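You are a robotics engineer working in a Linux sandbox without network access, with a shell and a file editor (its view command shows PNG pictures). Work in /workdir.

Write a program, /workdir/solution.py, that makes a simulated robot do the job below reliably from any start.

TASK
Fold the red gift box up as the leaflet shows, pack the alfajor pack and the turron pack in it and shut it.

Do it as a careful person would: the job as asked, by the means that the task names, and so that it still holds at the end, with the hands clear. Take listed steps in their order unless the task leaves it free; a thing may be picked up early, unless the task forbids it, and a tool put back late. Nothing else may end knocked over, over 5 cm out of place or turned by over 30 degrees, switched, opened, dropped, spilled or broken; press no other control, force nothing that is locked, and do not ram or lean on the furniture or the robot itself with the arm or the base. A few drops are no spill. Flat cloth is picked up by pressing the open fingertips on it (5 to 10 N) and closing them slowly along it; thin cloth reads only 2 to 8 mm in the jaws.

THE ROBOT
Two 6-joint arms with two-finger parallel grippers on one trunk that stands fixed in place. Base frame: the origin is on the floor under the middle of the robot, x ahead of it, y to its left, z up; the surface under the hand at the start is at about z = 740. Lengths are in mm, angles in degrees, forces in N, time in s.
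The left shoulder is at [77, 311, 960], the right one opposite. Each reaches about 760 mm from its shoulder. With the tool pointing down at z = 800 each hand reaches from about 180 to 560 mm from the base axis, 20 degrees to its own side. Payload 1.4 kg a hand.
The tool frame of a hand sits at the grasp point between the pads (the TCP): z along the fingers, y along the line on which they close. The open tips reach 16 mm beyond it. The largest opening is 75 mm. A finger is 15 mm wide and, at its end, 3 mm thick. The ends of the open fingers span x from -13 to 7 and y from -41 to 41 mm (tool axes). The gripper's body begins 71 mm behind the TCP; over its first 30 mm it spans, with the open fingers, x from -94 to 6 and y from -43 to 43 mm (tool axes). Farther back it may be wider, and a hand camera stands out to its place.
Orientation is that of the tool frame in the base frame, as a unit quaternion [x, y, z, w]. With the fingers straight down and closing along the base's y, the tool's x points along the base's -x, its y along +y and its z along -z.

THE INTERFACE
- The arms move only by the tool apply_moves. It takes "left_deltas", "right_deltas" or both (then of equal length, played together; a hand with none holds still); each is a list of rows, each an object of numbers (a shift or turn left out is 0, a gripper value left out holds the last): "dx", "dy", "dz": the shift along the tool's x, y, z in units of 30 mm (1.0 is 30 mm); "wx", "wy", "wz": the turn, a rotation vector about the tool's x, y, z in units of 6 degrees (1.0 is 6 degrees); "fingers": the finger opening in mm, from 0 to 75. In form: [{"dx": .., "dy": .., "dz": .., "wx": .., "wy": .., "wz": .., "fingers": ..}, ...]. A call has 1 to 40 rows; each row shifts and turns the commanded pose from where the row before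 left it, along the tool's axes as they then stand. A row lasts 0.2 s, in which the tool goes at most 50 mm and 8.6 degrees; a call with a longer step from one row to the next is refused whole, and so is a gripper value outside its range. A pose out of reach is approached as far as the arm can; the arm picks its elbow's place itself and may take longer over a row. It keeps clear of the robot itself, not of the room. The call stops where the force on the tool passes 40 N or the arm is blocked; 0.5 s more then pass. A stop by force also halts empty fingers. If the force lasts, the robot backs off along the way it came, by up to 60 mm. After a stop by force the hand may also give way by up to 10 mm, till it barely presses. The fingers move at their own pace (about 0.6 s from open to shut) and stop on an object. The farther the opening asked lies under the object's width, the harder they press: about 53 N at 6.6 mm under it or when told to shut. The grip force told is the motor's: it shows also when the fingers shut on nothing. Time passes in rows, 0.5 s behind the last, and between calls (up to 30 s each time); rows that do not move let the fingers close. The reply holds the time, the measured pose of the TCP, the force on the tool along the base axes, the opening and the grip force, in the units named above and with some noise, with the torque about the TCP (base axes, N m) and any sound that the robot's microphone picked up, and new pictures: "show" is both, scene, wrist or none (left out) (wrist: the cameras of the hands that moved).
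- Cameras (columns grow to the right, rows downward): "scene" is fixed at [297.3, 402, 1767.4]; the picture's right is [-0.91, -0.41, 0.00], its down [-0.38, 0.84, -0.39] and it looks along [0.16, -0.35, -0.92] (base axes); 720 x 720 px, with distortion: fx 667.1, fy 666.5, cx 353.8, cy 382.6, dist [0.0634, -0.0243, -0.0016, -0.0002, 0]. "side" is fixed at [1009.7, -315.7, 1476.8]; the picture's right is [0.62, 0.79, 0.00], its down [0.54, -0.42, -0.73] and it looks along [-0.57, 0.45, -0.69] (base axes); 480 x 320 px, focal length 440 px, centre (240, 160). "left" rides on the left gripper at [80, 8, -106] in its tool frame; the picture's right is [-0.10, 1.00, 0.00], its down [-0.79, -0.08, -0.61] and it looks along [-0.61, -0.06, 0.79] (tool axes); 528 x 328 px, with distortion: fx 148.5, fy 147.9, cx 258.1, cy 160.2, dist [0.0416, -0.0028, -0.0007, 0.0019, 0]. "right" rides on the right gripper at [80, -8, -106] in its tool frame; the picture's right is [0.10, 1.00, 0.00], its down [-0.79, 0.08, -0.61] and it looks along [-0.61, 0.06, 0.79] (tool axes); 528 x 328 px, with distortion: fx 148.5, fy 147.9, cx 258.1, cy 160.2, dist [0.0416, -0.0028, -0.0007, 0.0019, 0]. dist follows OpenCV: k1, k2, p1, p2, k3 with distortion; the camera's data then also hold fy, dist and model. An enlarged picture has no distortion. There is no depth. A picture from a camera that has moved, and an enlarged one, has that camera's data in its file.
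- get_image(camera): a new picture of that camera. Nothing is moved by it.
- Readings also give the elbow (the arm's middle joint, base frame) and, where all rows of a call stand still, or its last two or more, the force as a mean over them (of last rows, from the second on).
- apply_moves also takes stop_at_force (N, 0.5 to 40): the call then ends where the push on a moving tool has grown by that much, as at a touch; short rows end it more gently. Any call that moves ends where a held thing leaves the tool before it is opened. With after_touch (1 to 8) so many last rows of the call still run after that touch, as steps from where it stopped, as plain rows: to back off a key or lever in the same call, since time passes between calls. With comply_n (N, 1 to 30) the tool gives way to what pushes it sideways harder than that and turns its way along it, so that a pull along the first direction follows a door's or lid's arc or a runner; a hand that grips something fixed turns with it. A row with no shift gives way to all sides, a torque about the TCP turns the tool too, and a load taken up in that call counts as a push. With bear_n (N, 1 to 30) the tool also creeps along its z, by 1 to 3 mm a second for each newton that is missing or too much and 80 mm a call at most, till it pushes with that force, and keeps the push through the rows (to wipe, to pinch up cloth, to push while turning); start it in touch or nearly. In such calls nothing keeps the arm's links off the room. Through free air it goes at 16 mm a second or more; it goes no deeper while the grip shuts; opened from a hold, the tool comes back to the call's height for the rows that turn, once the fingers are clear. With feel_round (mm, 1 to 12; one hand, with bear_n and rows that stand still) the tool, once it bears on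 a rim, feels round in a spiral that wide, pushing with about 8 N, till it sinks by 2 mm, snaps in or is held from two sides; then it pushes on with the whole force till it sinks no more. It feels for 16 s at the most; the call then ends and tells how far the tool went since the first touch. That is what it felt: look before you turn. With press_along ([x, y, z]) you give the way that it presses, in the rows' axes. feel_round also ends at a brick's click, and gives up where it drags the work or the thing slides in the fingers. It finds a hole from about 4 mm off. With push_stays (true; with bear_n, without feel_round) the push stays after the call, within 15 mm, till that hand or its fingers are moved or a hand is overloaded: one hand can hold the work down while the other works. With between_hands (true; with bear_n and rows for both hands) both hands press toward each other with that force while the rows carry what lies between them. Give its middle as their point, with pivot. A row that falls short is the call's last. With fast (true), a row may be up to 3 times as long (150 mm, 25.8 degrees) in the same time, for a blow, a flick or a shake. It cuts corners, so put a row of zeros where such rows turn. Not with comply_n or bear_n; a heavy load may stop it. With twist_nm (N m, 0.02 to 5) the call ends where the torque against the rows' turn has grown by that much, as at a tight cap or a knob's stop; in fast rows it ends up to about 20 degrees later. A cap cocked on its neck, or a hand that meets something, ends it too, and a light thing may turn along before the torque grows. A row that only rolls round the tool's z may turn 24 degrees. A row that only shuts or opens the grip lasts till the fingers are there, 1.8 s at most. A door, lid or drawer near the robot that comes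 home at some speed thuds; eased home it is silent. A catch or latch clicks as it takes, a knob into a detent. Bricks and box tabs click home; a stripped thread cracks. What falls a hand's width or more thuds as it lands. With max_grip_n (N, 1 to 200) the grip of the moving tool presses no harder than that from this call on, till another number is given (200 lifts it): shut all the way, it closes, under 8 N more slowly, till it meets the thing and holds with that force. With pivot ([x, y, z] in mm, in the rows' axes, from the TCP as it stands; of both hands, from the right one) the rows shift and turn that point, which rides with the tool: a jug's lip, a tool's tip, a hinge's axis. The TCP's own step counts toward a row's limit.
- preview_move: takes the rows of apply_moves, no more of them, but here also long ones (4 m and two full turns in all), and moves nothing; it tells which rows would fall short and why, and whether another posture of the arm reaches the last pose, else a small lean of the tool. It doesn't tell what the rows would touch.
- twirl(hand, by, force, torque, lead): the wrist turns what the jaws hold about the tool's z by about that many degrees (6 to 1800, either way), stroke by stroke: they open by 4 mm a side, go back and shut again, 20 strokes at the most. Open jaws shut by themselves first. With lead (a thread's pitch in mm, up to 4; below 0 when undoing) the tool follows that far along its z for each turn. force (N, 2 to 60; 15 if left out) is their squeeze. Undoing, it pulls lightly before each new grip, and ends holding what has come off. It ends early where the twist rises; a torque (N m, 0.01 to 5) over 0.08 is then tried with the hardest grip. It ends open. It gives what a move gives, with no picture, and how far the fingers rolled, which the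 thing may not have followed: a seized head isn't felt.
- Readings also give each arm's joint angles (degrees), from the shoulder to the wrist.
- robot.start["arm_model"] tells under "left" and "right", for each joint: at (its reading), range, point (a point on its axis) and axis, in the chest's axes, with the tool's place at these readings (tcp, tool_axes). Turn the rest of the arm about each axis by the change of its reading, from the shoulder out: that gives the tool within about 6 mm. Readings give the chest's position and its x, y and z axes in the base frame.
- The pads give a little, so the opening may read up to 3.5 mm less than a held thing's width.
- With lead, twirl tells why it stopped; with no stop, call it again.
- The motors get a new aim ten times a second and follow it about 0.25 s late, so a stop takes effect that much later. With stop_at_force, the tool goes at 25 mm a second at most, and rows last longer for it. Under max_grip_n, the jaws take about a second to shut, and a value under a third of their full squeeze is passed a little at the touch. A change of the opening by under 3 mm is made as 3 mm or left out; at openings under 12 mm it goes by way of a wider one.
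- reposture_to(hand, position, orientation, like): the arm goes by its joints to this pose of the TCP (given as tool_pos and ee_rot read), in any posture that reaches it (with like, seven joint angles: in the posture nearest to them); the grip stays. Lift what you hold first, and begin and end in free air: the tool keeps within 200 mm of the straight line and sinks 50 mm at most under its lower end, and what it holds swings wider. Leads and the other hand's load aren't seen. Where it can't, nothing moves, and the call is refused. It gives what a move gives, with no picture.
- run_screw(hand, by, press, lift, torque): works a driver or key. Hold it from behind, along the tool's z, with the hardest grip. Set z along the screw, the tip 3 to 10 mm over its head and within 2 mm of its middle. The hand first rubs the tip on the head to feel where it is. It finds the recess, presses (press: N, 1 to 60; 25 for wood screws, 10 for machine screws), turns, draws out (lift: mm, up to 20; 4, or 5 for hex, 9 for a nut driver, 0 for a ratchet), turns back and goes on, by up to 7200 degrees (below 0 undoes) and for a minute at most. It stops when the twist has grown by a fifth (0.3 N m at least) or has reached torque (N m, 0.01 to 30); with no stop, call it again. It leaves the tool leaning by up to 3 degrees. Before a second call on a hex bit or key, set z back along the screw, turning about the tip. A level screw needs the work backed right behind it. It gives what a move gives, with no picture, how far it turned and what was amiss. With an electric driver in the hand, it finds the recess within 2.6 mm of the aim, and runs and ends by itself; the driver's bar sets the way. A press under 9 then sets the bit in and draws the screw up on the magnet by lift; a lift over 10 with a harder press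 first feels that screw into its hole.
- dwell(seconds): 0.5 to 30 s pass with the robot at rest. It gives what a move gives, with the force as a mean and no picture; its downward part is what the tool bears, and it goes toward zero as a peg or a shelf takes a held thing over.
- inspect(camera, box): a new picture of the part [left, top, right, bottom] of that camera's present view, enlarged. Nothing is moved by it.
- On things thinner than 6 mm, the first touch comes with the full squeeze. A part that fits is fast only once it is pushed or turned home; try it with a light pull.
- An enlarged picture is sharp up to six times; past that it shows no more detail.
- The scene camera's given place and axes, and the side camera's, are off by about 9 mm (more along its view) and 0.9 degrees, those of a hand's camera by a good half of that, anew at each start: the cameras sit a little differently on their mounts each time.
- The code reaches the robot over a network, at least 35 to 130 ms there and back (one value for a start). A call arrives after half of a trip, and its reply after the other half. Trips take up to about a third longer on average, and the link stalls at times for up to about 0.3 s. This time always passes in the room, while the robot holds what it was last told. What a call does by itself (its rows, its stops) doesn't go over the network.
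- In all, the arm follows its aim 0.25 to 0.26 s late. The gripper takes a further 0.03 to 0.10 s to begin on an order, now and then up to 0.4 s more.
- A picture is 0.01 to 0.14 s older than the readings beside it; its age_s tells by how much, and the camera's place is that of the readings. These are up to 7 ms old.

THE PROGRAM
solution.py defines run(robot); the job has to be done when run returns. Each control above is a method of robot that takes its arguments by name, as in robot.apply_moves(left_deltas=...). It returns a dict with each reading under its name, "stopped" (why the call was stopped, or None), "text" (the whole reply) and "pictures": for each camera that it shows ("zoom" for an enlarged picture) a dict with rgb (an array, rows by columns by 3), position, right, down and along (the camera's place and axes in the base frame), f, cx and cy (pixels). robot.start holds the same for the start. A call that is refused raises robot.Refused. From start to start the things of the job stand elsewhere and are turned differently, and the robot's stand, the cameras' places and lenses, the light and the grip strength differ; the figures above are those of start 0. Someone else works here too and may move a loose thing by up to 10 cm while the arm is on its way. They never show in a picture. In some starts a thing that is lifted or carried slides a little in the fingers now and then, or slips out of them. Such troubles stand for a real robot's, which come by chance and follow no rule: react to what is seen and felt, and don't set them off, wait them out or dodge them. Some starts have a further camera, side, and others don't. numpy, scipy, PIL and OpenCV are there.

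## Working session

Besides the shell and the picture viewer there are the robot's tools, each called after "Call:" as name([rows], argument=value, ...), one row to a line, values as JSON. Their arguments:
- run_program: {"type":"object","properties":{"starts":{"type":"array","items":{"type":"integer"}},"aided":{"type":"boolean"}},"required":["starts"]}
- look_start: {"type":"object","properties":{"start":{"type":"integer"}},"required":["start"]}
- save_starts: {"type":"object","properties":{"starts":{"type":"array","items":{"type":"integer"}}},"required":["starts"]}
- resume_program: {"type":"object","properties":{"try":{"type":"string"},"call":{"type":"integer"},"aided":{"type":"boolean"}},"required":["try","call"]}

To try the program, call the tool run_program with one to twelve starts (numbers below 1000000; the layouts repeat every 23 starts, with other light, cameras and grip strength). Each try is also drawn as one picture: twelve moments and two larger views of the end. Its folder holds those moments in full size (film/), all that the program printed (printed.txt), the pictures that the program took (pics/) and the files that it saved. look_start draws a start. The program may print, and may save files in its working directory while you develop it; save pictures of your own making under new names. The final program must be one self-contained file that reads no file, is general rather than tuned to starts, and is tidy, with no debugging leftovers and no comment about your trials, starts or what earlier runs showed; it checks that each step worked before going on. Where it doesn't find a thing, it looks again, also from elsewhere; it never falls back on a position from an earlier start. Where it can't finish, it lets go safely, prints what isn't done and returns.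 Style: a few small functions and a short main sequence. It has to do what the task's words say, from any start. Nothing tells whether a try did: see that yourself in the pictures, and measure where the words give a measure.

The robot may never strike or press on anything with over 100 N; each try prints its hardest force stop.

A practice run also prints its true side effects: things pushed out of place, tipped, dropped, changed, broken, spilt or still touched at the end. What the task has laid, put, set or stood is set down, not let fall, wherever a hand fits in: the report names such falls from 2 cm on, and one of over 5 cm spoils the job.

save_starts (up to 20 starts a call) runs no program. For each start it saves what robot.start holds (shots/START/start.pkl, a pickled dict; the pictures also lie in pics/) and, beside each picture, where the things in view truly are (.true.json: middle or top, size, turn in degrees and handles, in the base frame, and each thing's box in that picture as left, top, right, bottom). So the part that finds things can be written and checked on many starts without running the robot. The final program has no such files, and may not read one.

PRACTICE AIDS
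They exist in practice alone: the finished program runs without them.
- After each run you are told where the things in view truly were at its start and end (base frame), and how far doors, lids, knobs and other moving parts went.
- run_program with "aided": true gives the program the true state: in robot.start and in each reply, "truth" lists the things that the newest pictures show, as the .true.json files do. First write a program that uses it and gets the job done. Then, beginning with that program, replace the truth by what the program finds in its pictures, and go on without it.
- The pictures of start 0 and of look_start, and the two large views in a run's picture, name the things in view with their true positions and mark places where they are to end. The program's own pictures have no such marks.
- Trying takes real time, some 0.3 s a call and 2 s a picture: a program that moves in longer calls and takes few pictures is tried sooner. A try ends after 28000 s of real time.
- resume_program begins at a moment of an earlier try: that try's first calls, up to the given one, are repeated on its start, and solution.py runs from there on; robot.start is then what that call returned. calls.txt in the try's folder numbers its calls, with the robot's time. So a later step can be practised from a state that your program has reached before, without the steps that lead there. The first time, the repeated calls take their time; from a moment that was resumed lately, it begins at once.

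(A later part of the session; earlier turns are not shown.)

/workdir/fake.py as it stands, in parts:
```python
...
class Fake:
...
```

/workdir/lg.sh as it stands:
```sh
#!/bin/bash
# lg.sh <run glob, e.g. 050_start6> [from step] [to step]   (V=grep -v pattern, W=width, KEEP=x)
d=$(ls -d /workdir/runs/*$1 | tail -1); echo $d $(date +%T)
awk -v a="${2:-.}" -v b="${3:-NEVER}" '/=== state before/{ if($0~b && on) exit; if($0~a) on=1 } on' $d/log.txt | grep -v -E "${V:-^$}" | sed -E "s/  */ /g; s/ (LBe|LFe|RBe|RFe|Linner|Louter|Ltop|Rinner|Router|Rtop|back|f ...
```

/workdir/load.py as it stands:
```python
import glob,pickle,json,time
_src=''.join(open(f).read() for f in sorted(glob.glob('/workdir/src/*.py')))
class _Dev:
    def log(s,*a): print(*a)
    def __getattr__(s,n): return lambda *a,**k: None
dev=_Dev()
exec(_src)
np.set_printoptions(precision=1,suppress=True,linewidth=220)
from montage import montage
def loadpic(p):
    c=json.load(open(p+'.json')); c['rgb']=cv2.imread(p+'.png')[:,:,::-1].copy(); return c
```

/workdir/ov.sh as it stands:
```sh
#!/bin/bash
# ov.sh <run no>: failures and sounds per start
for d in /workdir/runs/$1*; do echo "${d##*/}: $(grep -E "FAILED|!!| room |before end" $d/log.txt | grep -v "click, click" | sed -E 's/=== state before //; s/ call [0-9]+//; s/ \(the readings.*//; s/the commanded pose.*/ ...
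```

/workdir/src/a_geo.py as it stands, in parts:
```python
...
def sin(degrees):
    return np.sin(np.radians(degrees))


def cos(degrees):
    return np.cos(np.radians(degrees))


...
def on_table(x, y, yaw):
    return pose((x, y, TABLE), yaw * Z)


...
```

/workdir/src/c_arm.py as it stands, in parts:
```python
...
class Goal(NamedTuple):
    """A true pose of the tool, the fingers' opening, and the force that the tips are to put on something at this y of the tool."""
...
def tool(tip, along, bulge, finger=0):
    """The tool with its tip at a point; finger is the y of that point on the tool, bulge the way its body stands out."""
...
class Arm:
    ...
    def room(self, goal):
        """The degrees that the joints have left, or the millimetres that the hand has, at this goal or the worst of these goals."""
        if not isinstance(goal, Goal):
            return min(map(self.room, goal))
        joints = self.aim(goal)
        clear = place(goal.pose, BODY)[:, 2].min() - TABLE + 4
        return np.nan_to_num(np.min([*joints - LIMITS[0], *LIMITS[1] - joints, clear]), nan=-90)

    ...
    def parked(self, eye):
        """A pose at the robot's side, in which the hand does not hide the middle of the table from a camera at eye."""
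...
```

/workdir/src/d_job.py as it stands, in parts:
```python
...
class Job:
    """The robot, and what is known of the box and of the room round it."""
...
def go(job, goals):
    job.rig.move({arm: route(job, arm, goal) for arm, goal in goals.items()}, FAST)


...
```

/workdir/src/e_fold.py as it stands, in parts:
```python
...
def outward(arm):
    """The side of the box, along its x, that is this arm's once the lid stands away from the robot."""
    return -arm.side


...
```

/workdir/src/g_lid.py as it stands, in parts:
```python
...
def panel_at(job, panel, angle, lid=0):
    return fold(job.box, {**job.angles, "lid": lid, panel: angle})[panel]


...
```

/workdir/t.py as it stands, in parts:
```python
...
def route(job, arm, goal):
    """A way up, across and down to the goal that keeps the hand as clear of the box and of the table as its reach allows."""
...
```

Call:
run_program(starts=[4,22,17,3,1,2,11,21], aided=true)

```text
start 4: the program ran to its end; ended at 819 s after 476 calls; force stops 2, the hardest at 43 N; side effects: none; picture: runs/053_start4/film.png
truly, at the start (base frame, mm): red gift box middle [465.0, 211.0, 741.0], turned -8.0 degrees; alfajor pack middle [456.0, -183.0, 758.0], turned 44.0 degrees; red gift box inside top [465.0, 215.0, 743.0], turned -8.0 degrees; turron pack middle [394.0, -119.0, 758.0], turned 44.0 degrees; red gift box left outer wall middle [340.0, 229.0, 741.0], turned to -0.0 degrees (shut 90.0, open 0.0); red gift box left wall top middle [305.0, 234.0, 741.0], turned to -0.0 degrees (shut 90.0, open 0.0); red gift box left inner wall middle [270.0, 240.0, 741.0], turned to -0.0 degrees (shut 90.0, open 0.0); red gift box left front ear middle [337.0, 139.0, 741.0], turned to -0.0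 degrees (shut 90.0, open 0.0); red gift box left back ear middle [363.0, 317.0, 741.0], turned to 0.0 degrees (shut 90.0, open 0.0); red gift box front wall middle [451.0, 121.0, 741.0], turned to 0.0 degrees (shut 90.0, open 0.0); red gift box back wall middle [478.0, 302.0, 741.0], turned to -0.0 degrees (shut 90.0, open 0.0); red gift box left lid wing middle [386.0, 406.0, 741.0], turned to 0.0 degrees (shut 90.0, open 0.0); red gift box lid middle [491.0, 390.0, 741.0], turned to -0.0 degrees (shut 90.0, open 0.0); red gift box right outer wall middle [589.0, 192.0, 741.0], turned to -0.0 degrees (shut 90.0, open 0.0); red gift box right front ear middle [567.0, 105.0, 741.0], turned to -0.0 degrees (shut 90.0, open 0.0); red gift box right back ear middle [593.0, 283.0, 741.0], turned to 0.0 degrees (shut 90.0, open 0.0)
truly, at the end (base frame, mm): red gift box middle [429.0, 94.0, 741.0], turned -85.0 degrees; alfajor pack middle [456.0, -183.0, 758.0], turned 44.0 degrees; red gift box inside top [433.0, 95.0, 743.0], turned -85.0 degrees; turron pack middle [394.0, -119.0, 758.0], turned 44.0 degrees; sweets board middle [425.0, -151.0, 744.0], turned 44.0 degrees
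truly, parts that move: red gift box left outer wall turns from 90 (shut) to 0 (open) degrees: -0 at the start, -0.1 to 90.4 on the way, 89.6 at the end; red gift box left wall top turns from 90 (shut) to 0 (open) degrees: -0 at the start, -0.5 to 98.2 on the way, 91.3 at the end; red gift box left inner wall turns from 90 (shut) to 0 (open) degrees: -0 at the start, -0.1 to 109.8 on the way, 88.1 at the end; red gift box left front ear turns from 90 (shut) to 0 (open) degrees: -0 at the start, -0.9 to 134.3 on the way, 89.5 at the end; red gift box left back ear turns from 90 (shut) to 0 (open) degrees: 0 at the start, -6.5 to 129.9 on the way, 89.5 at the end; red gift box front wall turns from 90 (shut) to 0 (open) degrees: 0 at the start, 0 to 134.6 on the way, 90.1 at the end; red gift box back wall turns from 90 (shut) to 0 (open) degrees: -0 at the start, -0.2 to 138 on the way, 89.4 at the end; red gift box left lid wing turns from 90 (shut) to 0 (open) degrees: 0 at the start, 0 to 0.3 on the way, 0.2 at the end
Stopped while close_left_side: a move was cut short: stopped in row 2 (left hand): the force on the tool passed its limit at 43 N (the readings are from after the stop); the commanded pose is now the measured one. Not done: close_left_side, pack_alfajor, pack_turron, fold_flap, fold_wings, lead_wings_in, shut_lid.

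start 22: the program ran to its end; ended at 491 s after 298 calls; force stops 0; side effects: none; picture: runs/053_start22/film.png
truly, at the start (base frame, mm): red gift box middle [393.0, 79.0, 741.0], turned -51.0 degrees; alfajor pack middle [373.0, -326.0, 758.0], turned -20.0 degrees; red gift box inside top [396.0, 82.0, 743.0], turned -51.0 degrees; turron pack middle [403.0, -242.0, 758.0], turned -20.0 degrees; red gift box left front ear middle [250.0, 112.0, 741.0], turned to -0.0 degrees (shut 90.0, open 0.0); sweets board middle [388.0, -284.0, 744.0], turned -20.0 degrees; red gift box front wall middle [323.0, 21.0, 741.0], turned to 0.0 degrees (shut 90.0, open 0.0); red gift box left outer wall middle [314.0, 177.0, 741.0], turned to -0.0 degrees (shut 90.0, open 0.0); red gift box left wall top middle [291.0, 204.0, 741.0], turned to 0.0 degrees (shut 90.0, open 0.0); red gift box left inner wall middle [269.0, 232.0, 741.0], turned to 0.0 degrees (shut 90.0, open 0.0); red gift box right front ear middle [397.0, -68.0, 741.0], turned to -0.0 degrees (shut 90.0, open 0.0); red gift box left back ear middle [390.0, 226.0, 741.0], turned to 0.0 degrees (shut 90.0, open 0.0); red gift box back wall middle [464.0, 137.0, 741.0], turned to -0.0 degrees (shut 90.0, open 0.0); red gift box right outer wall middle [473.0, -18.0, 741.0], turned to -0.0 degrees (shut 90.0, open 0.0); red gift box right wall top middle [496.0, -46.0, 741.0], turned to 0.0 degrees (shut 90.0, open 0.0); red gift box right inner wall middle [518.0, -73.0, 741.0], turned to 0.0 degrees (shut 90.0, open 0.0)
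truly, at the end (base frame, mm): red gift box middle [427.0, 90.0, 741.0], turned -84.0 degrees; alfajor pack middle [429.0, 122.0, 753.0], turned 6.0 degrees; red gift box inside top [431.0, 90.0, 743.0], turned -84.0 degrees; turron pack middle [403.0, -242.0, 758.0], turned -20.0 degrees; sweets board middle [388.0, -284.0, 744.0], turned -20.0 degrees; red gift box left lid wing middle [477.0, 201.0, 865.0], turned to 0.1 degrees (shut 90.0, open 0.0); red gift box left wall top middle [418.0, 180.0, 807.0], turned to 81.4 degrees (shut 90.0, open 0.0); red gift box left front ear middle [385.0, 176.0, 773.0], turned to 89.5 degrees (shut 90.0, open 0.0); red gift box left outer wall middle [418.0, 183.0, 774.0], turned to 89.6 degrees (shut 90.0, open 0.0); red gift box left inner wall middle [418.0, 176.0, 776.0], turned to 97.9 degrees (shut 90.0, open 0.0); red gift box left back ear middle [451.0, 183.0, 773.0], turned to 89.5 degrees (shut 90.0, open 0.0); red gift box tuck flap middle [489.0, 96.0, 950.0], turned to -1.4 degrees (shut 90.0, open 0.0); red gift box front wall middle [368.0, 84.0, 774.0], turned to 89.3 degrees (shut 90.0, open 0.0)
truly, parts that move: red gift box left front ear turns from 90 (shut) to 0 (open) degrees: -0 at the start, -0.3 to 132.6 on the way, 89.5 at the end; red gift box front wall turns from 90 (shut) to 0 (open) degrees: 0 at the start, 0 to 134.2 on the way, 89.3 at the end; red gift box left outer wall turns from 90 (shut) to 0 (open) degrees: -0 at the start, -0 to 90.3 on the way, 89.6 at the end; red gift box left wall top turns from 90 (shut) to 0 (open) degrees: 0 at the start, -0.3 to 98.2 on the way, 81.4 at the end; red gift box left inner wall turns from 90 (shut) to 0 (open) degrees: 0 at the start, 0 to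 109.4 on the way, 97.9 at the end; red gift box right front ear turns from 90 (shut) to 0 (open) degrees: -0 at the start, -0.3 to 130.8 on the way, 89.5 at the end; red gift box left back ear turns from 90 (shut) to 0 (open) degrees: 0 at the start, -9.9 to 133.8 on the way, 89.5 at the end; red gift box back wall turns from 90 (shut) to 0 (open) degrees: -0 at the start, -0.1 to 139.7 on the way, 89.3 at the end
Stopped while pack_turron: the turron is no longer to be seen. Not done: pack_turron, fold_flap, fold_wings, lead_wings_in, shut_lid.

start 17: the program ran to its end; ended at 675 s after 394 calls; force stops 0; side effects: none; picture: runs/053_start17/film.png
truly, at the start (base frame, mm): red gift box middle [345.0, 132.0, 741.0], turned -22.0 degrees; alfajor pack middle [337.0, -234.0, 758.0], turned -94.0 degrees; red gift box inside top [346.0, 135.0, 743.0], turned -22.0 degrees; turron pack middle [427.0, -240.0, 758.0], turned -94.0 degrees; red gift box front wall middle [310.0, 47.0, 741.0], turned to 0.0 degrees (shut 90.0, open 0.0); red gift box left outer wall middle [228.0, 180.0, 741.0], turned to -0.0 degrees (shut 90.0, open 0.0); red gift box back wall middle [380.0, 216.0, 741.0], turned to -0.0 degrees (shut 90.0, open 0.0); red gift box left front ear middle [203.0, 93.0, 741.0], turned to -0.0 degrees (shut 90.0, open 0.0); red gift box left wall top middle [195.0, 193.0, 741.0], turned to -0.0 degrees (shut 90.0, open 0.0); red gift box left back ear middle [272.0, 259.0, 741.0], turned to 0.0 degrees (shut 90.0, open 0.0); red gift box right outer wall middle [461.0, 84.0, 741.0], turned to -0.0 degrees (shut 90.0, open 0.0); red gift box right front ear middle [418.0, 4.0, 741.0], turned to -0.0 degrees (shut 90.0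, open 0.0); red gift box left inner wall middle [163.0, 207.0, 741.0], turned to -0.0 degrees (shut 90.0, open 0.0); red gift box right back ear middle [487.0, 171.0, 741.0], turned to 0.0 degrees (shut 90.0, open 0.0); red gift box right wall top middle [494.0, 70.0, 741.0], turned to 0.0 degrees (shut 90.0, open 0.0); red gift box lid middle [414.0, 299.0, 741.0], turned to -0.0 degrees (shut 90.0, open 0.0)
truly, at the end (base frame, mm): red gift box middle [550.0, 130.0, 741.0], turned -88.0 degrees; alfajor pack middle [548.0, 167.0, 753.0], turned -178.0 degrees; red gift box inside top [554.0, 130.0, 743.0], turned -88.0 degrees; turron pack middle [551.0, 96.0, 753.0], turned -179.0 degrees; sweets board middle [382.0, -237.0, 744.0], turned -94.0 degrees; red gift box left front ear middle [515.0, 219.0, 772.0], turned to 89.5 degrees (shut 90.0, open 0.0); red gift box left wall top middle [547.0, 220.0, 807.0], turned to 81.5 degrees (shut 90.0, open 0.0); red gift box left lid wing middle [544.0, 213.0, 813.0], turned to 88.4 degrees (shut 90.0, open 0.0)
truly, parts that move: red gift box front wall turns from 90 (shut) to 0 (open) degrees: 0 at the start, 0 to 135.1 on the way, 90.6 at the end; red gift box left outer wall turns from 90 (shut) to 0 (open) degrees: -0 at the start, -0 to 90.4 on the way, 89.6 at the end; red gift box back wall turns from 90 (shut) to 0 (open) degrees: -0 at the start, -0.1 to 138.9 on the way, 90.5 at the end; red gift box left front ear turns from 90 (shut) to 0 (open) degrees: -0 at the start, -1.5 to 133.4 on the way, 89.5 at the end; red gift box left wall top turns from 90 (shut) to 0 (open) degrees: -0 at the start, -0.3 to 98.2 on the way, 81.5 at the end; red gift box left back ear turns from 90 (shut) to 0 (open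) degrees: 0 at the start, -8.3 to 130.1 on the way, 89.5 at the end; red gift box right outer wall turns from 90 (shut) to 0 (open) degrees: -0 at the start, -0 to 94.8 on the way, 89.7 at the end; red gift box right front ear turns from 90 (shut) to 0 (open) degrees: -0 at the start, -1.5 to 131.7 on the way, 89.5 at the end
Stopped while shut_lid: the flap is not folded under the lid. Not done: shut_lid.

start 3: the program ran to its end; ended at 539 s after 305 calls; force stops 1, the hardest at 43 N; side effects: none; picture: runs/053_start3/film.png
truly, at the start (base frame, mm): red gift box middle [480.0, 198.0, 741.0], turned -34.0 degrees; alfajor pack middle [366.0, -137.0, 758.0], turned -51.0 degrees; red gift box inside top [482.0, 202.0, 743.0], turned -34.0 degrees; turron pack middle [436.0, -81.0, 758.0], turned -51.0 degrees; red gift box left front ear middle [333.0, 188.0, 741.0], turned to -0.0 degrees (shut 90.0, open 0.0); red gift box left outer wall middle [375.0, 268.0, 741.0], turned to -0.0 degrees (shut 90.0, open 0.0); red gift box left wall top middle [345.0, 288.0, 741.0], turned to 0.0 degrees (shut 90.0, open 0.0); red gift box left inner wall middle [316.0, 308.0, 741.0], turned to 0.0 degrees (shut 90.0, open 0.0); sweets board middle [401.0, -109.0, 744.0], turned -51.0 degrees; red gift box front wall middle [429.0, 122.0, 741.0], turned to 0.0 degrees (shut 90.0, open 0.0); red gift box left back ear middle [433.0, 338.0, 741.0], turned to 0.0 degrees (shut 90.0, open 0.0); red gift box back wall middle [531.0, 275.0, 741.0], turned to -0.0 degrees (shut 90.0, open 0.0); red gift box left lid wing middle [493.0, 409.0, 741.0], turned to 0.0 degrees (shut 90.0, open 0.0); red gift box right front ear middle [527.0, 59.0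, 741.0], turned to -0.0 degrees (shut 90.0, open 0.0); red gift box right outer wall middle [585.0, 128.0, 741.0], turned to -0.0 degrees (shut 90.0, open 0.0); red gift box lid middle [581.0, 349.0, 741.0], turned to -0.0 degrees (shut 90.0, open 0.0)
truly, at the end (base frame, mm): red gift box middle [436.0, 141.0, 741.0], turned -87.0 degrees; alfajor pack middle [400.0, -144.0, 758.0], turned -53.0 degrees; red gift box inside top [440.0, 141.0, 743.0], turned -87.0 degrees; turron pack middle [454.0, -86.0, 758.0], turned -51.0 degrees; red gift box left lid wing middle [490.0, 250.0, 865.0], turned to 1.2 degrees (shut 90.0, open 0.0); red gift box left wall top middle [430.0, 231.0, 807.0], turned to 87.7 degrees (shut 90.0, open 0.0); red gift box left front ear middle [398.0, 229.0, 773.0], turned to 89.5 degrees (shut 90.0, open 0.0); red gift box left outer wall middle [430.0, 234.0, 774.0], turned to 89.6 degrees (shut 90.0, open 0.0); red gift box left inner wall middle [431.0, 227.0, 775.0], turned to 91.6 degrees (shut 90.0, open 0.0); red gift box left back ear middle [464.0, 233.0, 773.0], turned to 89.5 degrees (shut 90.0, open 0.0); red gift box front wall middle [377.0, 137.0, 774.0], turned to 89.6 degrees (shut 90.0, open 0.0); red gift box tuck flap middle [498.0, 145.0, 950.0], turned to -1.3 degrees (shut 90.0, open 0.0)
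truly, parts that move: red gift box left front ear turns from 90 (shut) to 0 (open) degrees: -0 at the start, -0.2 to 133.6 on the way, 89.5 at the end; red gift box left outer wall turns from 90 (shut) to 0 (open) degrees: -0 at the start, -0 to 89.8 on the way, 89.6 at the end; red gift box left wall top turns from 90 (shut) to 0 (open) degrees: 0 at the start, -0.4 to 98.7 on the way, 87.7 at the end; red gift box left inner wall turns from 90 (shut) to 0 (open) degrees: 0 at the start, 0 to 105.5 on the way, 91.6 at the end; red gift box front wall turns from 90 (shut) to 0 (open) degrees: 0 at the start, 0 to 134.2 on the way, 89.6 at the end; red gift box left back ear turns from 90 (shut) to 0 (open) degrees: 0 at the start, -4 to 131.9 on the way, 89.5 at the end; red gift box back wall turns from 90 (shut) to 0 (open) degrees: -0 at the start, -0 to 136.6 on the way, 89.1 at the end; red gift box left lid wing turns from 90 (shut) to 0 (open) degrees: 0 at the start, 0 to 1.2 on the way, 1.2 at the end
Stopped while pack_alfajor: the alfajor is no longer to be seen. Not done: pack_alfajor, pack_turron, fold_flap, fold_wings, lead_wings_in, shut_lid.

start 1: the program ran to its end; ended at 101 s after 68 calls; force stops 0; side effects: none; picture: runs/053_start1/film.png
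truly, at the start (base frame, mm): red gift box middle [376.0, 114.0, 741.0], turned 145.0 degrees; alfajor pack middle [403.0, -330.0, 758.0], turned 36.0 degrees; red gift box inside top [374.0, 110.0, 743.0], turned 145.0 degrees; turron pack middle [351.0, -257.0, 758.0], turned 36.0 degrees; red gift box back wall middle [324.0, 38.0, 741.0], turned to -0.0 degrees (shut 90.0, open 0.0); red gift box right back ear middle [229.0, 106.0, 741.0], turned to 0.0 degrees (shut 90.0, open 0.0); red gift box right outer wall middle [273.0, 186.0, 741.0], turned to -0.0 degrees (shut 90.0, open 0.0); red gift box lid middle [272.0, -35.0, 741.0], turned to -0.0 degrees (shut 90.0, open 0.0); red gift box front wall middle [428.0, 188.0, 741.0], turned to 0.0 degrees (shut 90.0, open 0.0); red gift box right wall top middle [243.0, 206.0, 741.0], turned to 0.0 degrees (shut 90.0, open 0.0); red gift box left back ear middle [420.0, -27.0, 741.0], turned to 0.0 degrees (shut 90.0, open 0.0); red gift box right lid wing middle [185.0, 25.0, 741.0], turned to 0.0 degrees (shut 90.0, open 0.0); red gift box left outer wall middle [479.0, 41.0, 741.0], turned to -0.0 degrees (shut 90.0, open 0.0); red gift box right front ear middle [333.0, 254.0, 741.0], turned to -0.0 degrees (shut 90.0, open 0.0); red gift box right inner wall middle [215.0, 227.0, 741.0], turned to 0.0 degrees (shut 90.0, open 0.0); red gift box left lid wing middle [359.0, -96.0, 741.0], turned to 0.0 degrees (shut 90.0, open 0.0)
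truly, at the end (base frame, mm): red gift box middle [262.0, 219.0, 742.0], turned 158.0 degrees; alfajor pack middle [403.0, -330.0, 758.0], turned 36.0 degrees; red gift box inside top [260.0, 215.0, 743.0], turned 158.0 degrees; turron pack middle [351.0, -257.0, 758.0], turned 36.0 degrees; red gift box right front ear middle [189.0, 346.0, 742.0], turned to 0.2 degrees (shut 90.0, open 0.0); red gift box front wall middle [297.0, 303.0, 742.0], turned to 0.1 degrees (shut 90.0, open 0.0); red gift box right wall top middle [112.0, 280.0, 742.0], turned to 0.0 degrees (shut 90.0, open 0.0); red gift box right outer wall middle [145.0, 267.0, 742.0], turned to 0.0 degrees (shut 90.0, open 0.0); red gift box right inner wall middle [80.0, 294.0, 742.0], turned to 0.0 degrees (shut 90.0, open 0.0); sweets board middle [377.0, -294.0, 744.0], turned 36.0 degrees; red gift box left front ear middle [404.0, 258.0, 742.0], turned to 0.1 degrees (shut 90.0, open 0.0); red gift box right back ear middle [120.0, 180.0, 742.0], turned to 0.1 degrees (shut 90.0, open 0.0); red gift box back wall middle [227.0, 134.0, 742.0], turned to 0.0 degrees (shut 90.0, open 0.0); red gift box left outer wall middle [379.0, 171.0, 742.0], turned to -0.0 degrees (shut 90.0, open 0.0); red gift box left wall top middle [412.0, 158.0, 742.0], turned to 0.3 degrees (shut 90.0, open 0.0)
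truly, parts that move: red gift box back wall turns from 90 (shut) to 0 (open) degrees: -0 at the start, -0 to -0 on the way, 0 at the end; red gift box right back ear turns from 90 (shut) to 0 (open) degrees: 0 at the start, 0 to 0.1 on the way, 0.1 at the end; red gift box right outer wall turns from 90 (shut) to 0 (open) degrees: -0 at the start, -0 to -0 on the way, 0 at the end; red gift box lid turns from 90 (shut) to 0 (open) degrees: -0 at the start, -0.1 to -0 on the way, -0.1 at the end; red gift box front wall turns from 90 (shut) to 0 (open) degrees: 0 at the start, 0 to 0.1 on the way, 0.1 at the end; red gift box right wall top turns from 90 (shut) to 0 (open) degrees: 0 at the start, 0 to 0 on the way, 0 at the end; red gift box left back ear turns from 90 (shut) to 0 (open) degrees: 0 at the start, 0 to 0.4 on the way, 0.4 at the end; red gift box right lid wing turns from 90 (shut) to 0 (open) degrees: 0 at the start, 0 to 0 on the way, 0 at the end
Stopped while loosen_front: the box is not to be seen. Not done: loosen_front, loosen_flap, raise_back_wall, raise_front_wall, fold_left_ears, fold_right_ears, close_right_side, close_left_side, pack_alfajor, pack_turron, fold_flap, fold_wings, lead_wings_in, shut_lid.

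start 2: the program ran to its end; ended at 487 s after 297 calls; force stops 0; side effects: none; picture: runs/053_start2/film.png
truly, at the start (base frame, mm): red gift box middle [469.0, 257.0, 741.0], turned -114.0 degrees; alfajor pack middle [450.0, -123.0, 758.0], turned 161.0 degrees; red gift box inside top [473.0, 255.0, 743.0], turned -114.0 degrees; turron pack middle [420.0, -208.0, 758.0], turned 161.0 degrees; red gift box right front ear middle [340.0, 188.0, 741.0], turned to -0.0 degrees (shut 90.0, open 0.0); red gift box right outer wall middle [418.0, 142.0, 741.0], turned to -0.0 degrees (shut 90.0, open 0.0); red gift box right wall top middle [403.0, 109.0, 741.0], turned to 0.0 degrees (shut 90.0, open 0.0); red gift box front wall middle [386.0, 294.0, 741.0], turned to 0.0 degrees (shut 90.0, open 0.0); red gift box right inner wall middle [389.0, 77.0, 741.0], turned to 0.0 degrees (shut 90.0, open 0.0); red gift box right back ear middle [504.0, 114.0, 741.0], turned to 0.0 degrees (shut 90.0, open 0.0); red gift box back wall middle [553.0, 219.0, 741.0], turned to -0.0 degrees (shut 90.0, open 0.0); red gift box left front ear middle [435.0, 400.0, 741.0], turned to -0.0 degrees (shut 90.0, open 0.0); red gift box left outer wall middle [521.0, 372.0, 741.0], turned to -0.0 degrees (shut 90.0, open 0.0); red gift box right lid wing middle [592.0, 86.0, 741.0], turned to 0.0 degrees (shut 90.0, open 0.0); red gift box left wall top middle [536.0, 405.0, 741.0], turned to 0.0 degrees (shut 90.0, open 0.0); red gift box left back ear middle [599.0, 326.0, 741.0], turned to 0.0 degrees (shut 90.0, open 0.0)
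truly, at the end (base frame, mm): red gift box middle [422.0, 132.0, 741.0], turned -83.0 degrees; alfajor pack middle [450.0, -123.0, 758.0], turned 161.0 degrees; red gift box inside top [426.0, 133.0, 743.0], turned -83.0 degrees; turron pack middle [420.0, -208.0, 758.0], turned 161.0 degrees; red gift box left lid wing middle [469.0, 245.0, 865.0], turned to 0.4 degrees (shut 90.0, open 0.0); red gift box left wall top middle [411.0, 222.0, 807.0], turned to 80.7 degrees (shut 90.0, open 0.0); red gift box left front ear middle [378.0, 218.0, 773.0], turned to 89.5 degrees (shut 90.0, open 0.0); red gift box left outer wall middle [411.0, 225.0, 774.0], turned to 89.6 degrees (shut 90.0, open 0.0); red gift box left inner wall middle [411.0, 218.0, 776.0], turned to 98.6 degrees (shut 90.0, open 0.0); red gift box left back ear middle [444.0, 226.0, 773.0], turned to 89.5 degrees (shut 90.0, open 0.0); sweets board middle [435.0, -165.0, 744.0], turned 161.0 degrees; red gift box front wall middle [363.0, 125.0, 774.0], turned to 89.1 degrees (shut 90.0, open 0.0)
truly, parts that move: red gift box right front ear turns from 90 (shut) to 0 (open) degrees: -0 at the start, -0 to 133.5 on the way, 89.5 at the end; red gift box right outer wall turns from 90 (shut) to 0 (open) degrees: -0 at the start, -0 to 95.2 on the way, 89.6 at the end; red gift box right wall top turns from 90 (shut) to 0 (open) degrees: 0 at the start, -0.4 to 89.2 on the way, 80.1 at the end; red gift box front wall turns from 90 (shut) to 0 (open) degrees: 0 at the start, 0 to 133.3 on the way, 89.1 at the end; red gift box right inner wall turns from 90 (shut) to 0 (open) degrees: 0 at the start, -0.1 to 111.9 on the way, 99.2 at the end; red gift box right back ear turns from 90 (shut) to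 0 (open) degrees: 0 at the start, -6.6 to 131.1 on the way, 89.5 at the end; red gift box back wall turns from 90 (shut) to 0 (open) degrees: -0 at the start, -0.1 to 138.1 on the way, 89.1 at the end; red gift box left front ear turns from 90 (shut) to 0 (open) degrees: -0 at the start, -0 to 135.3 on the way, 89.5 at the end
Stopped while pack_alfajor: the alfajor is no longer to be seen. Not done: pack_alfajor, pack_turron, fold_flap, fold_wings, lead_wings_in, shut_lid.

start 11: the program ran to its end; ended at 534 s after 318 calls; force stops 3, the hardest at 40 N; side effects: none; picture: runs/053_start11/film.png
truly, at the start (base frame, mm): red gift box middle [354.0, 145.0, 741.0], turned -111.0 degrees; alfajor pack middle [429.0, -187.0, 758.0], turned 105.0 degrees; red gift box inside top [358.0, 143.0, 743.0], turned -111.0 degrees; turron pack middle [342.0, -210.0, 758.0], turned 105.0 degrees; red gift box front wall middle [269.0, 178.0, 741.0], turned to 0.0 degrees (shut 90.0, open 0.0); red gift box right outer wall middle [308.0, 27.0, 741.0], turned to -0.0 degrees (shut 90.0, open 0.0); red gift box right front ear middle [228.0, 69.0, 741.0], turned to -0.0 degrees (shut 90.0, open 0.0); red gift box right wall top middle [295.0, -6.0, 741.0], turned to 0.0 degrees (shut 90.0, open 0.0); red gift box back wall middle [439.0, 111.0, 741.0], turned to -0.0 degrees (shut 90.0, open 0.0); red gift box right back ear middle [396.0, 4.0, 741.0], turned to 0.0 degrees (shut 90.0, open 0.0); red gift box right inner wall middle [282.0, -39.0, 741.0], turned to 0.0 degrees (shut 90.0, open 0.0); red gift box left front ear middle [312.0, 286.0, 741.0], turned to -0.0 degrees (shut 90.0, open 0.0); red gift box left outer wall middle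 [400.0, 262.0, 741.0], turned to -0.0 degrees (shut 90.0, open 0.0); red gift box left back ear middle [480.0, 220.0, 741.0], turned to 0.0 degrees (shut 90.0, open 0.0); red gift box left wall top middle [413.0, 296.0, 741.0], turned to 0.0 degrees (shut 90.0, open 0.0); red gift box lid middle [523.0, 79.0, 741.0], turned to -0.0 degrees (shut 90.0, open 0.0)
truly, at the end (base frame, mm): red gift box middle [416.0, -49.0, 828.0], turned -69.0 degrees; alfajor pack middle [426.0, -189.0, 771.0], turned 101.0 degrees; red gift box inside top [420.0, -49.0, 829.0], turned -69.0 degrees; turron pack middle [342.0, -212.0, 758.0], turned 104.0 degrees; sweets board middle [386.0, -201.0, 744.0], turned 104.0 degrees; red gift box tuck flap middle [544.0, -209.0, 902.0], turned to 3.1 degrees (shut 90.0, open 0.0); red gift box front wall middle [371.0, -99.0, 840.0], turned to 89.1 degrees (shut 90.0, open 0.0); red gift box left wall top middle [426.0, -77.0, 936.0], turned to 85.3 degrees (shut 90.0, open 0.0)
truly, parts that move: red gift box front wall turns from 90 (shut) to 0 (open) degrees: 0 at the start, 0 to 135.8 on the way, 89.1 at the end; red gift box right outer wall turns from 90 (shut) to 0 (open) degrees: -0 at the start, -0 to 94.9 on the way, 89.6 at the end; red gift box right front ear turns from 90 (shut) to 0 (open) degrees: -0 at the start, -2.7 to 131.1 on the way, 89.5 at the end; red gift box right wall top turns from 90 (shut) to 0 (open) degrees: 0 at the start, -0.5 to 91.3 on the way, 81.8 at the end; red gift box back wall turns from 90 (shut) to 0 (open) degrees: -0 at the start, -0.1 to 139.1 on the way, 89.3 at the end; red gift box right back ear turns from 90 (shut) to 0 (open) degrees: 0 at the start, -8.6 to 127.5 on the way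, 89.5 at the end; red gift box right inner wall turns from 90 (shut) to 0 (open) degrees: 0 at the start, 0 to 111.5 on the way, 97.5 at the end; red gift box left front ear turns from 90 (shut) to 0 (open) degrees: -0 at the start, -2.7 to 134 on the way, 89.5 at the end
Stopped while pack_alfajor: a move was cut short: stopped in row 13 (left hand): the force on the tool passed its limit at 40 N (the readings are from after the stop); the commanded pose is now the measured one. Not done: pack_alfajor, pack_turron, fold_flap, fold_wings, lead_wings_in, shut_lid.

start 21: the program ran to its end; ended at 655 s after 391 calls; force stops 0; side effects: none; picture: runs/053_start21/film.png
truly, at the start (base frame, mm): red gift box middle [572.0, 226.0, 741.0], turned 65.0 degrees; alfajor pack middle [553.0, -145.0, 758.0], turned 85.0 degrees; red gift box inside top [568.0, 227.0, 743.0], turned 65.0 degrees; turron pack middle [464.0, -137.0, 758.0], turned 85.0 degrees; red gift box left lid wing middle [362.0, 206.0, 741.0], turned to 0.0 degrees (shut 90.0, open 0.0); red gift box lid middle [407.0, 302.0, 741.0], turned to -0.0 degrees (shut 90.0, open 0.0); red gift box left back ear middle [441.0, 158.0, 741.0], turned to 0.0 degrees (shut 90.0, open 0.0); red gift box tuck flap middle [329.0, 338.0, 741.0], turned to -0.0 degrees (shut 90.0, open 0.0); red gift box back wall middle [488.0, 264.0, 741.0], turned to -0.0 degrees (shut 90.0, open 0.0); red gift box left outer wall middle [519.0, 111.0, 741.0], turned to -0.0 degrees (shut 90.0, open 0.0); red gift box right lid wing middle [451.0, 398.0, 741.0], turned to 0.0 degrees (shut 90.0, open 0.0); red gift box left wall top middle [504.0, 79.0, 741.0], turned to 0.0 degrees (shut 90.0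, open 0.0); red gift box left inner wall middle [489.0, 47.0, 741.0], turned to 0.0 degrees (shut 90.0, open 0.0); red gift box right back ear middle [538.0, 369.0, 741.0], turned to 0.0 degrees (shut 90.0, open 0.0); red gift box left front ear middle [605.0, 82.0, 741.0], turned to -0.0 degrees (shut 90.0, open 0.0); red gift box right outer wall middle [624.0, 340.0, 741.0], turned to -0.0 degrees (shut 90.0, open 0.0)
truly, at the end (base frame, mm): red gift box middle [564.0, 124.0, 741.0], turned -90.0 degrees; alfajor pack middle [563.0, 160.0, 753.0], turned -1.0 degrees; red gift box inside top [568.0, 124.0, 743.0], turned -90.0 degrees; turron pack middle [560.0, 94.0, 753.0], turned 1.0 degrees
truly, parts that move: red gift box left lid wing turns from 90 (shut) to 0 (open) degrees: 0 at the start, 0 to 118.8 on the way, 88.3 at the end; red gift box lid turns from 90 (shut) to 0 (open) degrees: -0 at the start, -2.4 to 79.3 on the way, 53.9 at the end; red gift box left back ear turns from 90 (shut) to 0 (open) degrees: 0 at the start, -3.5 to 130.7 on the way, 89.5 at the end; red gift box tuck flap turns from 90 (shut) to 0 (open) degrees: -0 at the start, -11.5 to 99.8 on the way, 57.6 at the end; red gift box back wall turns from 90 (shut) to 0 (open) degrees: -0 at the start, -0.5 to 136.3 on the way, 90.9 at the end; red gift box left outer wall turns from 90 (shut) to 0 (open) degrees: -0 at the start, -0.3 to 90.1 on the way, 89.6 at the end; red gift box right lid wing turns from 90 (shut) to 0 (open) degrees: 0 at the start, -1.5 to 122.6 on the way, 88.3 at the end; red gift box left wall top turns from 90 (shut) to 0 (open) degrees: 0 at the start, -0.3 to 98.3 on the way, 81.4 at the end
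Stopped while shut_lid: the lid is not shut. Not done: shut_lid.
```

```bash
cd /workdir && cp -r src src_053
./ov.sh 053 | sed -E 's/\[2 2s\] box[^;]*;//; s/ the force on the tool passed its limit at//g; s/a move was cut short: //g' | cut -c1-700; V="scene fit|hand fit" W=140 ./lg.sh 053_start21 lead_wings | sed -n 8,36p | sed -E 's/ [LR](inner|top)=[0-9]+//g'
```

```text
053_start1: [3 2s] box [388. 116.] 144 room 192.0 676.0 -171.86278689531318;[45 68s] FAILED loosen_front the box is not to be seen;[54 80s] FAILED loosen_front the box is not to be seen;[63 93s] FAILED loosen_front the box is not to be seen;
053_start11: [3 2s] box [348. 144.] -112 room 176.0 664.0 -107.3235767409379;[43 63s] !! stopped in row 22 (left hand): 40 N;[43 63s] FAILED loosen_front stopped in row 22 (left hand): 40 N;[57 83s] !! stopped in row 12 (right hand): 40 N;[57 83s] FAILED loosen_front stopped in row 12 (right hand): 40 N;[298 507s] FAILED pack_alfajor the right hand cannot reach [436. 151. 837.];[303 513s] !! right hand out of reach, approached as far as the arm can: row 1 (row 1: joint 6 at its end (1 is at the shoulder); ;[304 513s] FAILED pack_alfajor the box is not to be seen;[313 528s] !! stopped in row 13 (left hand): 40 N;[313 528s] FAILED pack_alfajor stopped in row 13 (left hand): 40 N;
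053_start17: [3 2s] box [344. 120.] -20 room 192.0 652.0 -174.12931481396976;[256 443s] !! stopped in row 1 (right hand): the held thing left the tool; ;[256 443s] FAILED pack_alfajor stopped in row 1 (right hand): the held thing left the tool; ;[355 622s] FAILED shut_lid the lid is not shut;[372 642s] FAILED shut_lid the flap is not folded under the lid;[389 666s] FAILED shut_lid the flap is not folded under the lid;
053_start2: [3 2s] box [488. 240.] -116 room 296.0 740.0 -68.50565581336024;[272 454s] FAILED pack_alfajor the alfajor is no longer to be seen;[282 467s] FAILED pack_alfajor the alfajor is no longer to be seen;[292 480s] FAILED pack_alfajor the alfajor is no longer to be seen;
053_start21: [3 2s] box [580. 224.] 64 room 336.0 792.0 -62.5374120810084;[338 584s] FAILED shut_lid the lid is not shut;[355 604s] FAILED shut_lid the flap is not folded under the lid;[386 650s] FAILED shut_lid the lid is not shut;
053_start22: [3 2s] box [376. 108.] -52 room 160.0 620.0 -141.19074220791902;[273 460s] FAILED pack_turron the turron is no longer to be seen;[283 472s] FAILED pack_turron the turron is no longer to be seen;[293 484s] FAILED pack_turron the turron is no longer to be seen;
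053_start3: [3 2s] box [476. 176.] -32 room 240.0 724.0 -19.047116886016553;[193 348s] !! stopped in row 8 (right hand): the held thing left the tool; ;[227 409s] !! stopped in row 1 (left hand): 43 N;[227 409s] FAILED close_left_side stopped in row 1 (left hand): 43;[276 498s] FAILED pack_alfajor the alfajor is not between the fingers;[290 519s] FAILED pack_alfajor the alfajor is not between the fingers;[300 532s] FAILED pack_alfajor the alfajor is no longer to be seen;
053_start4: [3 2s] box [464. 208.] -8 room 284.0 720.0 -35.98977488173294;[235 399s] !! stopped in row 1 (right hand): the held thing left the tool; ;[251 420s] FAILED close_right_side the tabs did not click home;[289 496s] !! stopped in row 8 (right hand): the held thing left the tool; ;[318 532s] FAILED close_right_side the tabs did not click home;[348 594s] !! stopped in row 33 (right hand): the held thing left the tool; ;[357 611s] !! stopped in row 9 (right hand): the held thing left the tool; ;[402 690s] FAILED close_left_side the left side wall does not stand off the table;[426 738s] !! stopped in row 2 (left hand): 40 N;[426 738s] FAILED close_left_side stopped in row 2 (left hand): 
[307 534s] L tip [478.9 197.7 885.3] off [-0.7 1.8 -1.4] F [1.2 2.5 0.5] w 38.1
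[307 534s] R tip [487.1 55. 883.7] off [-0.6 -3.1 -3. ] F [-1.2 -2.4 0.1] w 38.1
[308 534s] truth ([433.0, 122.0, 741.0], -86.0, 0) Lwing=110 Rwing=111 flap=57
[309 538s] L tip [414.6 196.1 838.1] off [4.8 -0.8 8.4] F [0.7 0.6 2.1] w 27.0
[309 538s] R tip [422.9 52.5 839.7] off [4.5 3.4 10. ] F [-0.6 -2.2 4.9] w 27.0
[310 538s] truth ([425.0, 121.0, 741.0], -87.0, 0) Lwing=119 lid=57 Rwing=123
[312 548s] L tip [417.7 237.2 938.3] off [0. -1.3 -0.6] F [0.5 -0.9 -0.4] w 42.0
[312 548s] R tip [429.7 10. 937.9] off [-1.3 1.2 -0.9] F [-0.6 0.7 -0.5] w 42.3
[313 548s] truth ([425.0, 121.0, 741.0], -88.0, 0) Lwing=87 lid=34 Rwing=87 flap=57
[313 548s] === state before shut_lid call 313
[314 548s] truth ([425.0, 121.0, 741.0], -88.0, 0) Lwing=87 lid=34 Rwing=87 flap=57
[315 551s] R tip [431.8 -67.5 850.7] off [-0.7 0.3 0.7] F [1.4 -0.2 -0.2] w 75.0
[316 551s] truth ([425.0, 121.0, 741.0], -88.0, 0) Lwing=87 lid=34 Rwing=87 flap=57
[317 551s] truth ([425.0, 121.0, 741.0], -88.0, 0) Lwing=87 lid=34 Rwing=87 flap=57
[317 551s] side look 251 {'lid': 33, 'flap': 44}
[318 553s] L tip [435.3 120.7 957.8] off [1.1 -1. 0.9] F [-1.9 0.8 -1. ] w 68.1
[319 553s] truth ([425.0, 121.0, 741.0], -88.0, 0) Lwing=87 lid=34 Rwing=87 flap=57
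[320 553s] truth ([425.0, 121.0, 741.0], -88.0, 0) Lwing=87 lid=34 Rwing=87 flap=57
[321 558s] L tip [422.8 123.9 869.3] off [-4.3 0.1 -0.3] F [-0.5 -0.8 2.2] w 28.5
[322 558s] truth ([451.0, 121.0, 741.0], -88.0, 0) Lwing=88 lid=52 Rwing=88 flap=76
[323 560s] L tip [420.8 124.3 868.1] off [-6.3 0.4 -1.4] F [-0.1 -1.2 2.7] w 15.9
[324 560s] truth ([453.0, 121.0, 741.0], -89.0, 0) Lwing=88 lid=56 Rwing=88 flap=69
[325 563s] L tip [402.2 125.1 825.7] off [-1.3 1.7 -0.7] F [-0.1 0.3 1.9] w 0.0
[326 563s] truth ([455.0, 121.0, 741.0], -89.0, 0) Lwing=89 lid=79 Rwing=89 flap=59
[327 565s] L tip [391.5 124.2 822.9] off [-3.4 1. -2.9] F [-0.2 0.5 0.4] w 35.1
[328 565s] truth ([462.0, 121.0, 741.0], -89.0, 0) Lwing=89 lid=75 Rwing=89 flap=58
[329 569s] L tip [355.1 127.4 798.9] off [-13.6 4.8 -6.9] F [-0.2 1.3 0.1] w 75.0
[331 576s] L tip [354.3 127.2 856.5] off [-1. 0.2 -2.6] F [-0.4 0.8 0.2] w 75.0
[332 579s] L tip [230.4 481.8 961.1] off [-0. -1.1 1.1] F [-0.3 0.5 0.4] w 75.0
```

```bash
cd /workdir
cat > t36.py <<'E'
exec(open('fake.py').read())
job=Job(Fake()); job.angles=dict(back=89,front=89)
boxes=[on_table(435,115,-85),on_table(405,115,-85),on_table(435,140,-83)]
res=[]
for arm in job.rig.arms:
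  s=outward(arm)
  for lam in range(-50,51,10):
    for b in (1,-1):
      for lid in (0,-10):
        def g(a): return Goal(panel_at(job,'flap',a,lid*a/140)@tool((s*50,269,1.5),(-s*cos(lam),-sin(lam),0),b*Y))
        R=[]
        for job.box in boxes: R.append([arm.room(g(a)) for a in range(0,141,10)])
        R=np.min(R,0); ok=R>3
        if ok[-1] or ok[-2]: res.append((arm.name,lam,b,lid,10*int(np.argmax(ok)),R[[0,5,6,10,13,14]].round()))
for r in res: print(r)
E
python3 t36.py | head -30
```

```text
('right', -10, -1, 0, 90, array([-36., -46., -33.,   5.,   9.,  11.]))
('right', -10, -1, -10, 90, array([-36., -51., -40.,   5.,   7.,   9.]))
('right', 0, -1, 0, 70, array([-61., -13.,  -3.,  15.,  15.,  15.]))
('right', 0, -1, -10, 80, array([-61., -17.,  -7.,  14.,  14.,  14.]))
('right', 10, -1, 0, 60, array([-35.,   0.,   7.,  16.,   4.,   0.]))
('right', 10, -1, -10, 60, array([-35.,  -2.,   4.,  22.,  10.,   7.]))
```

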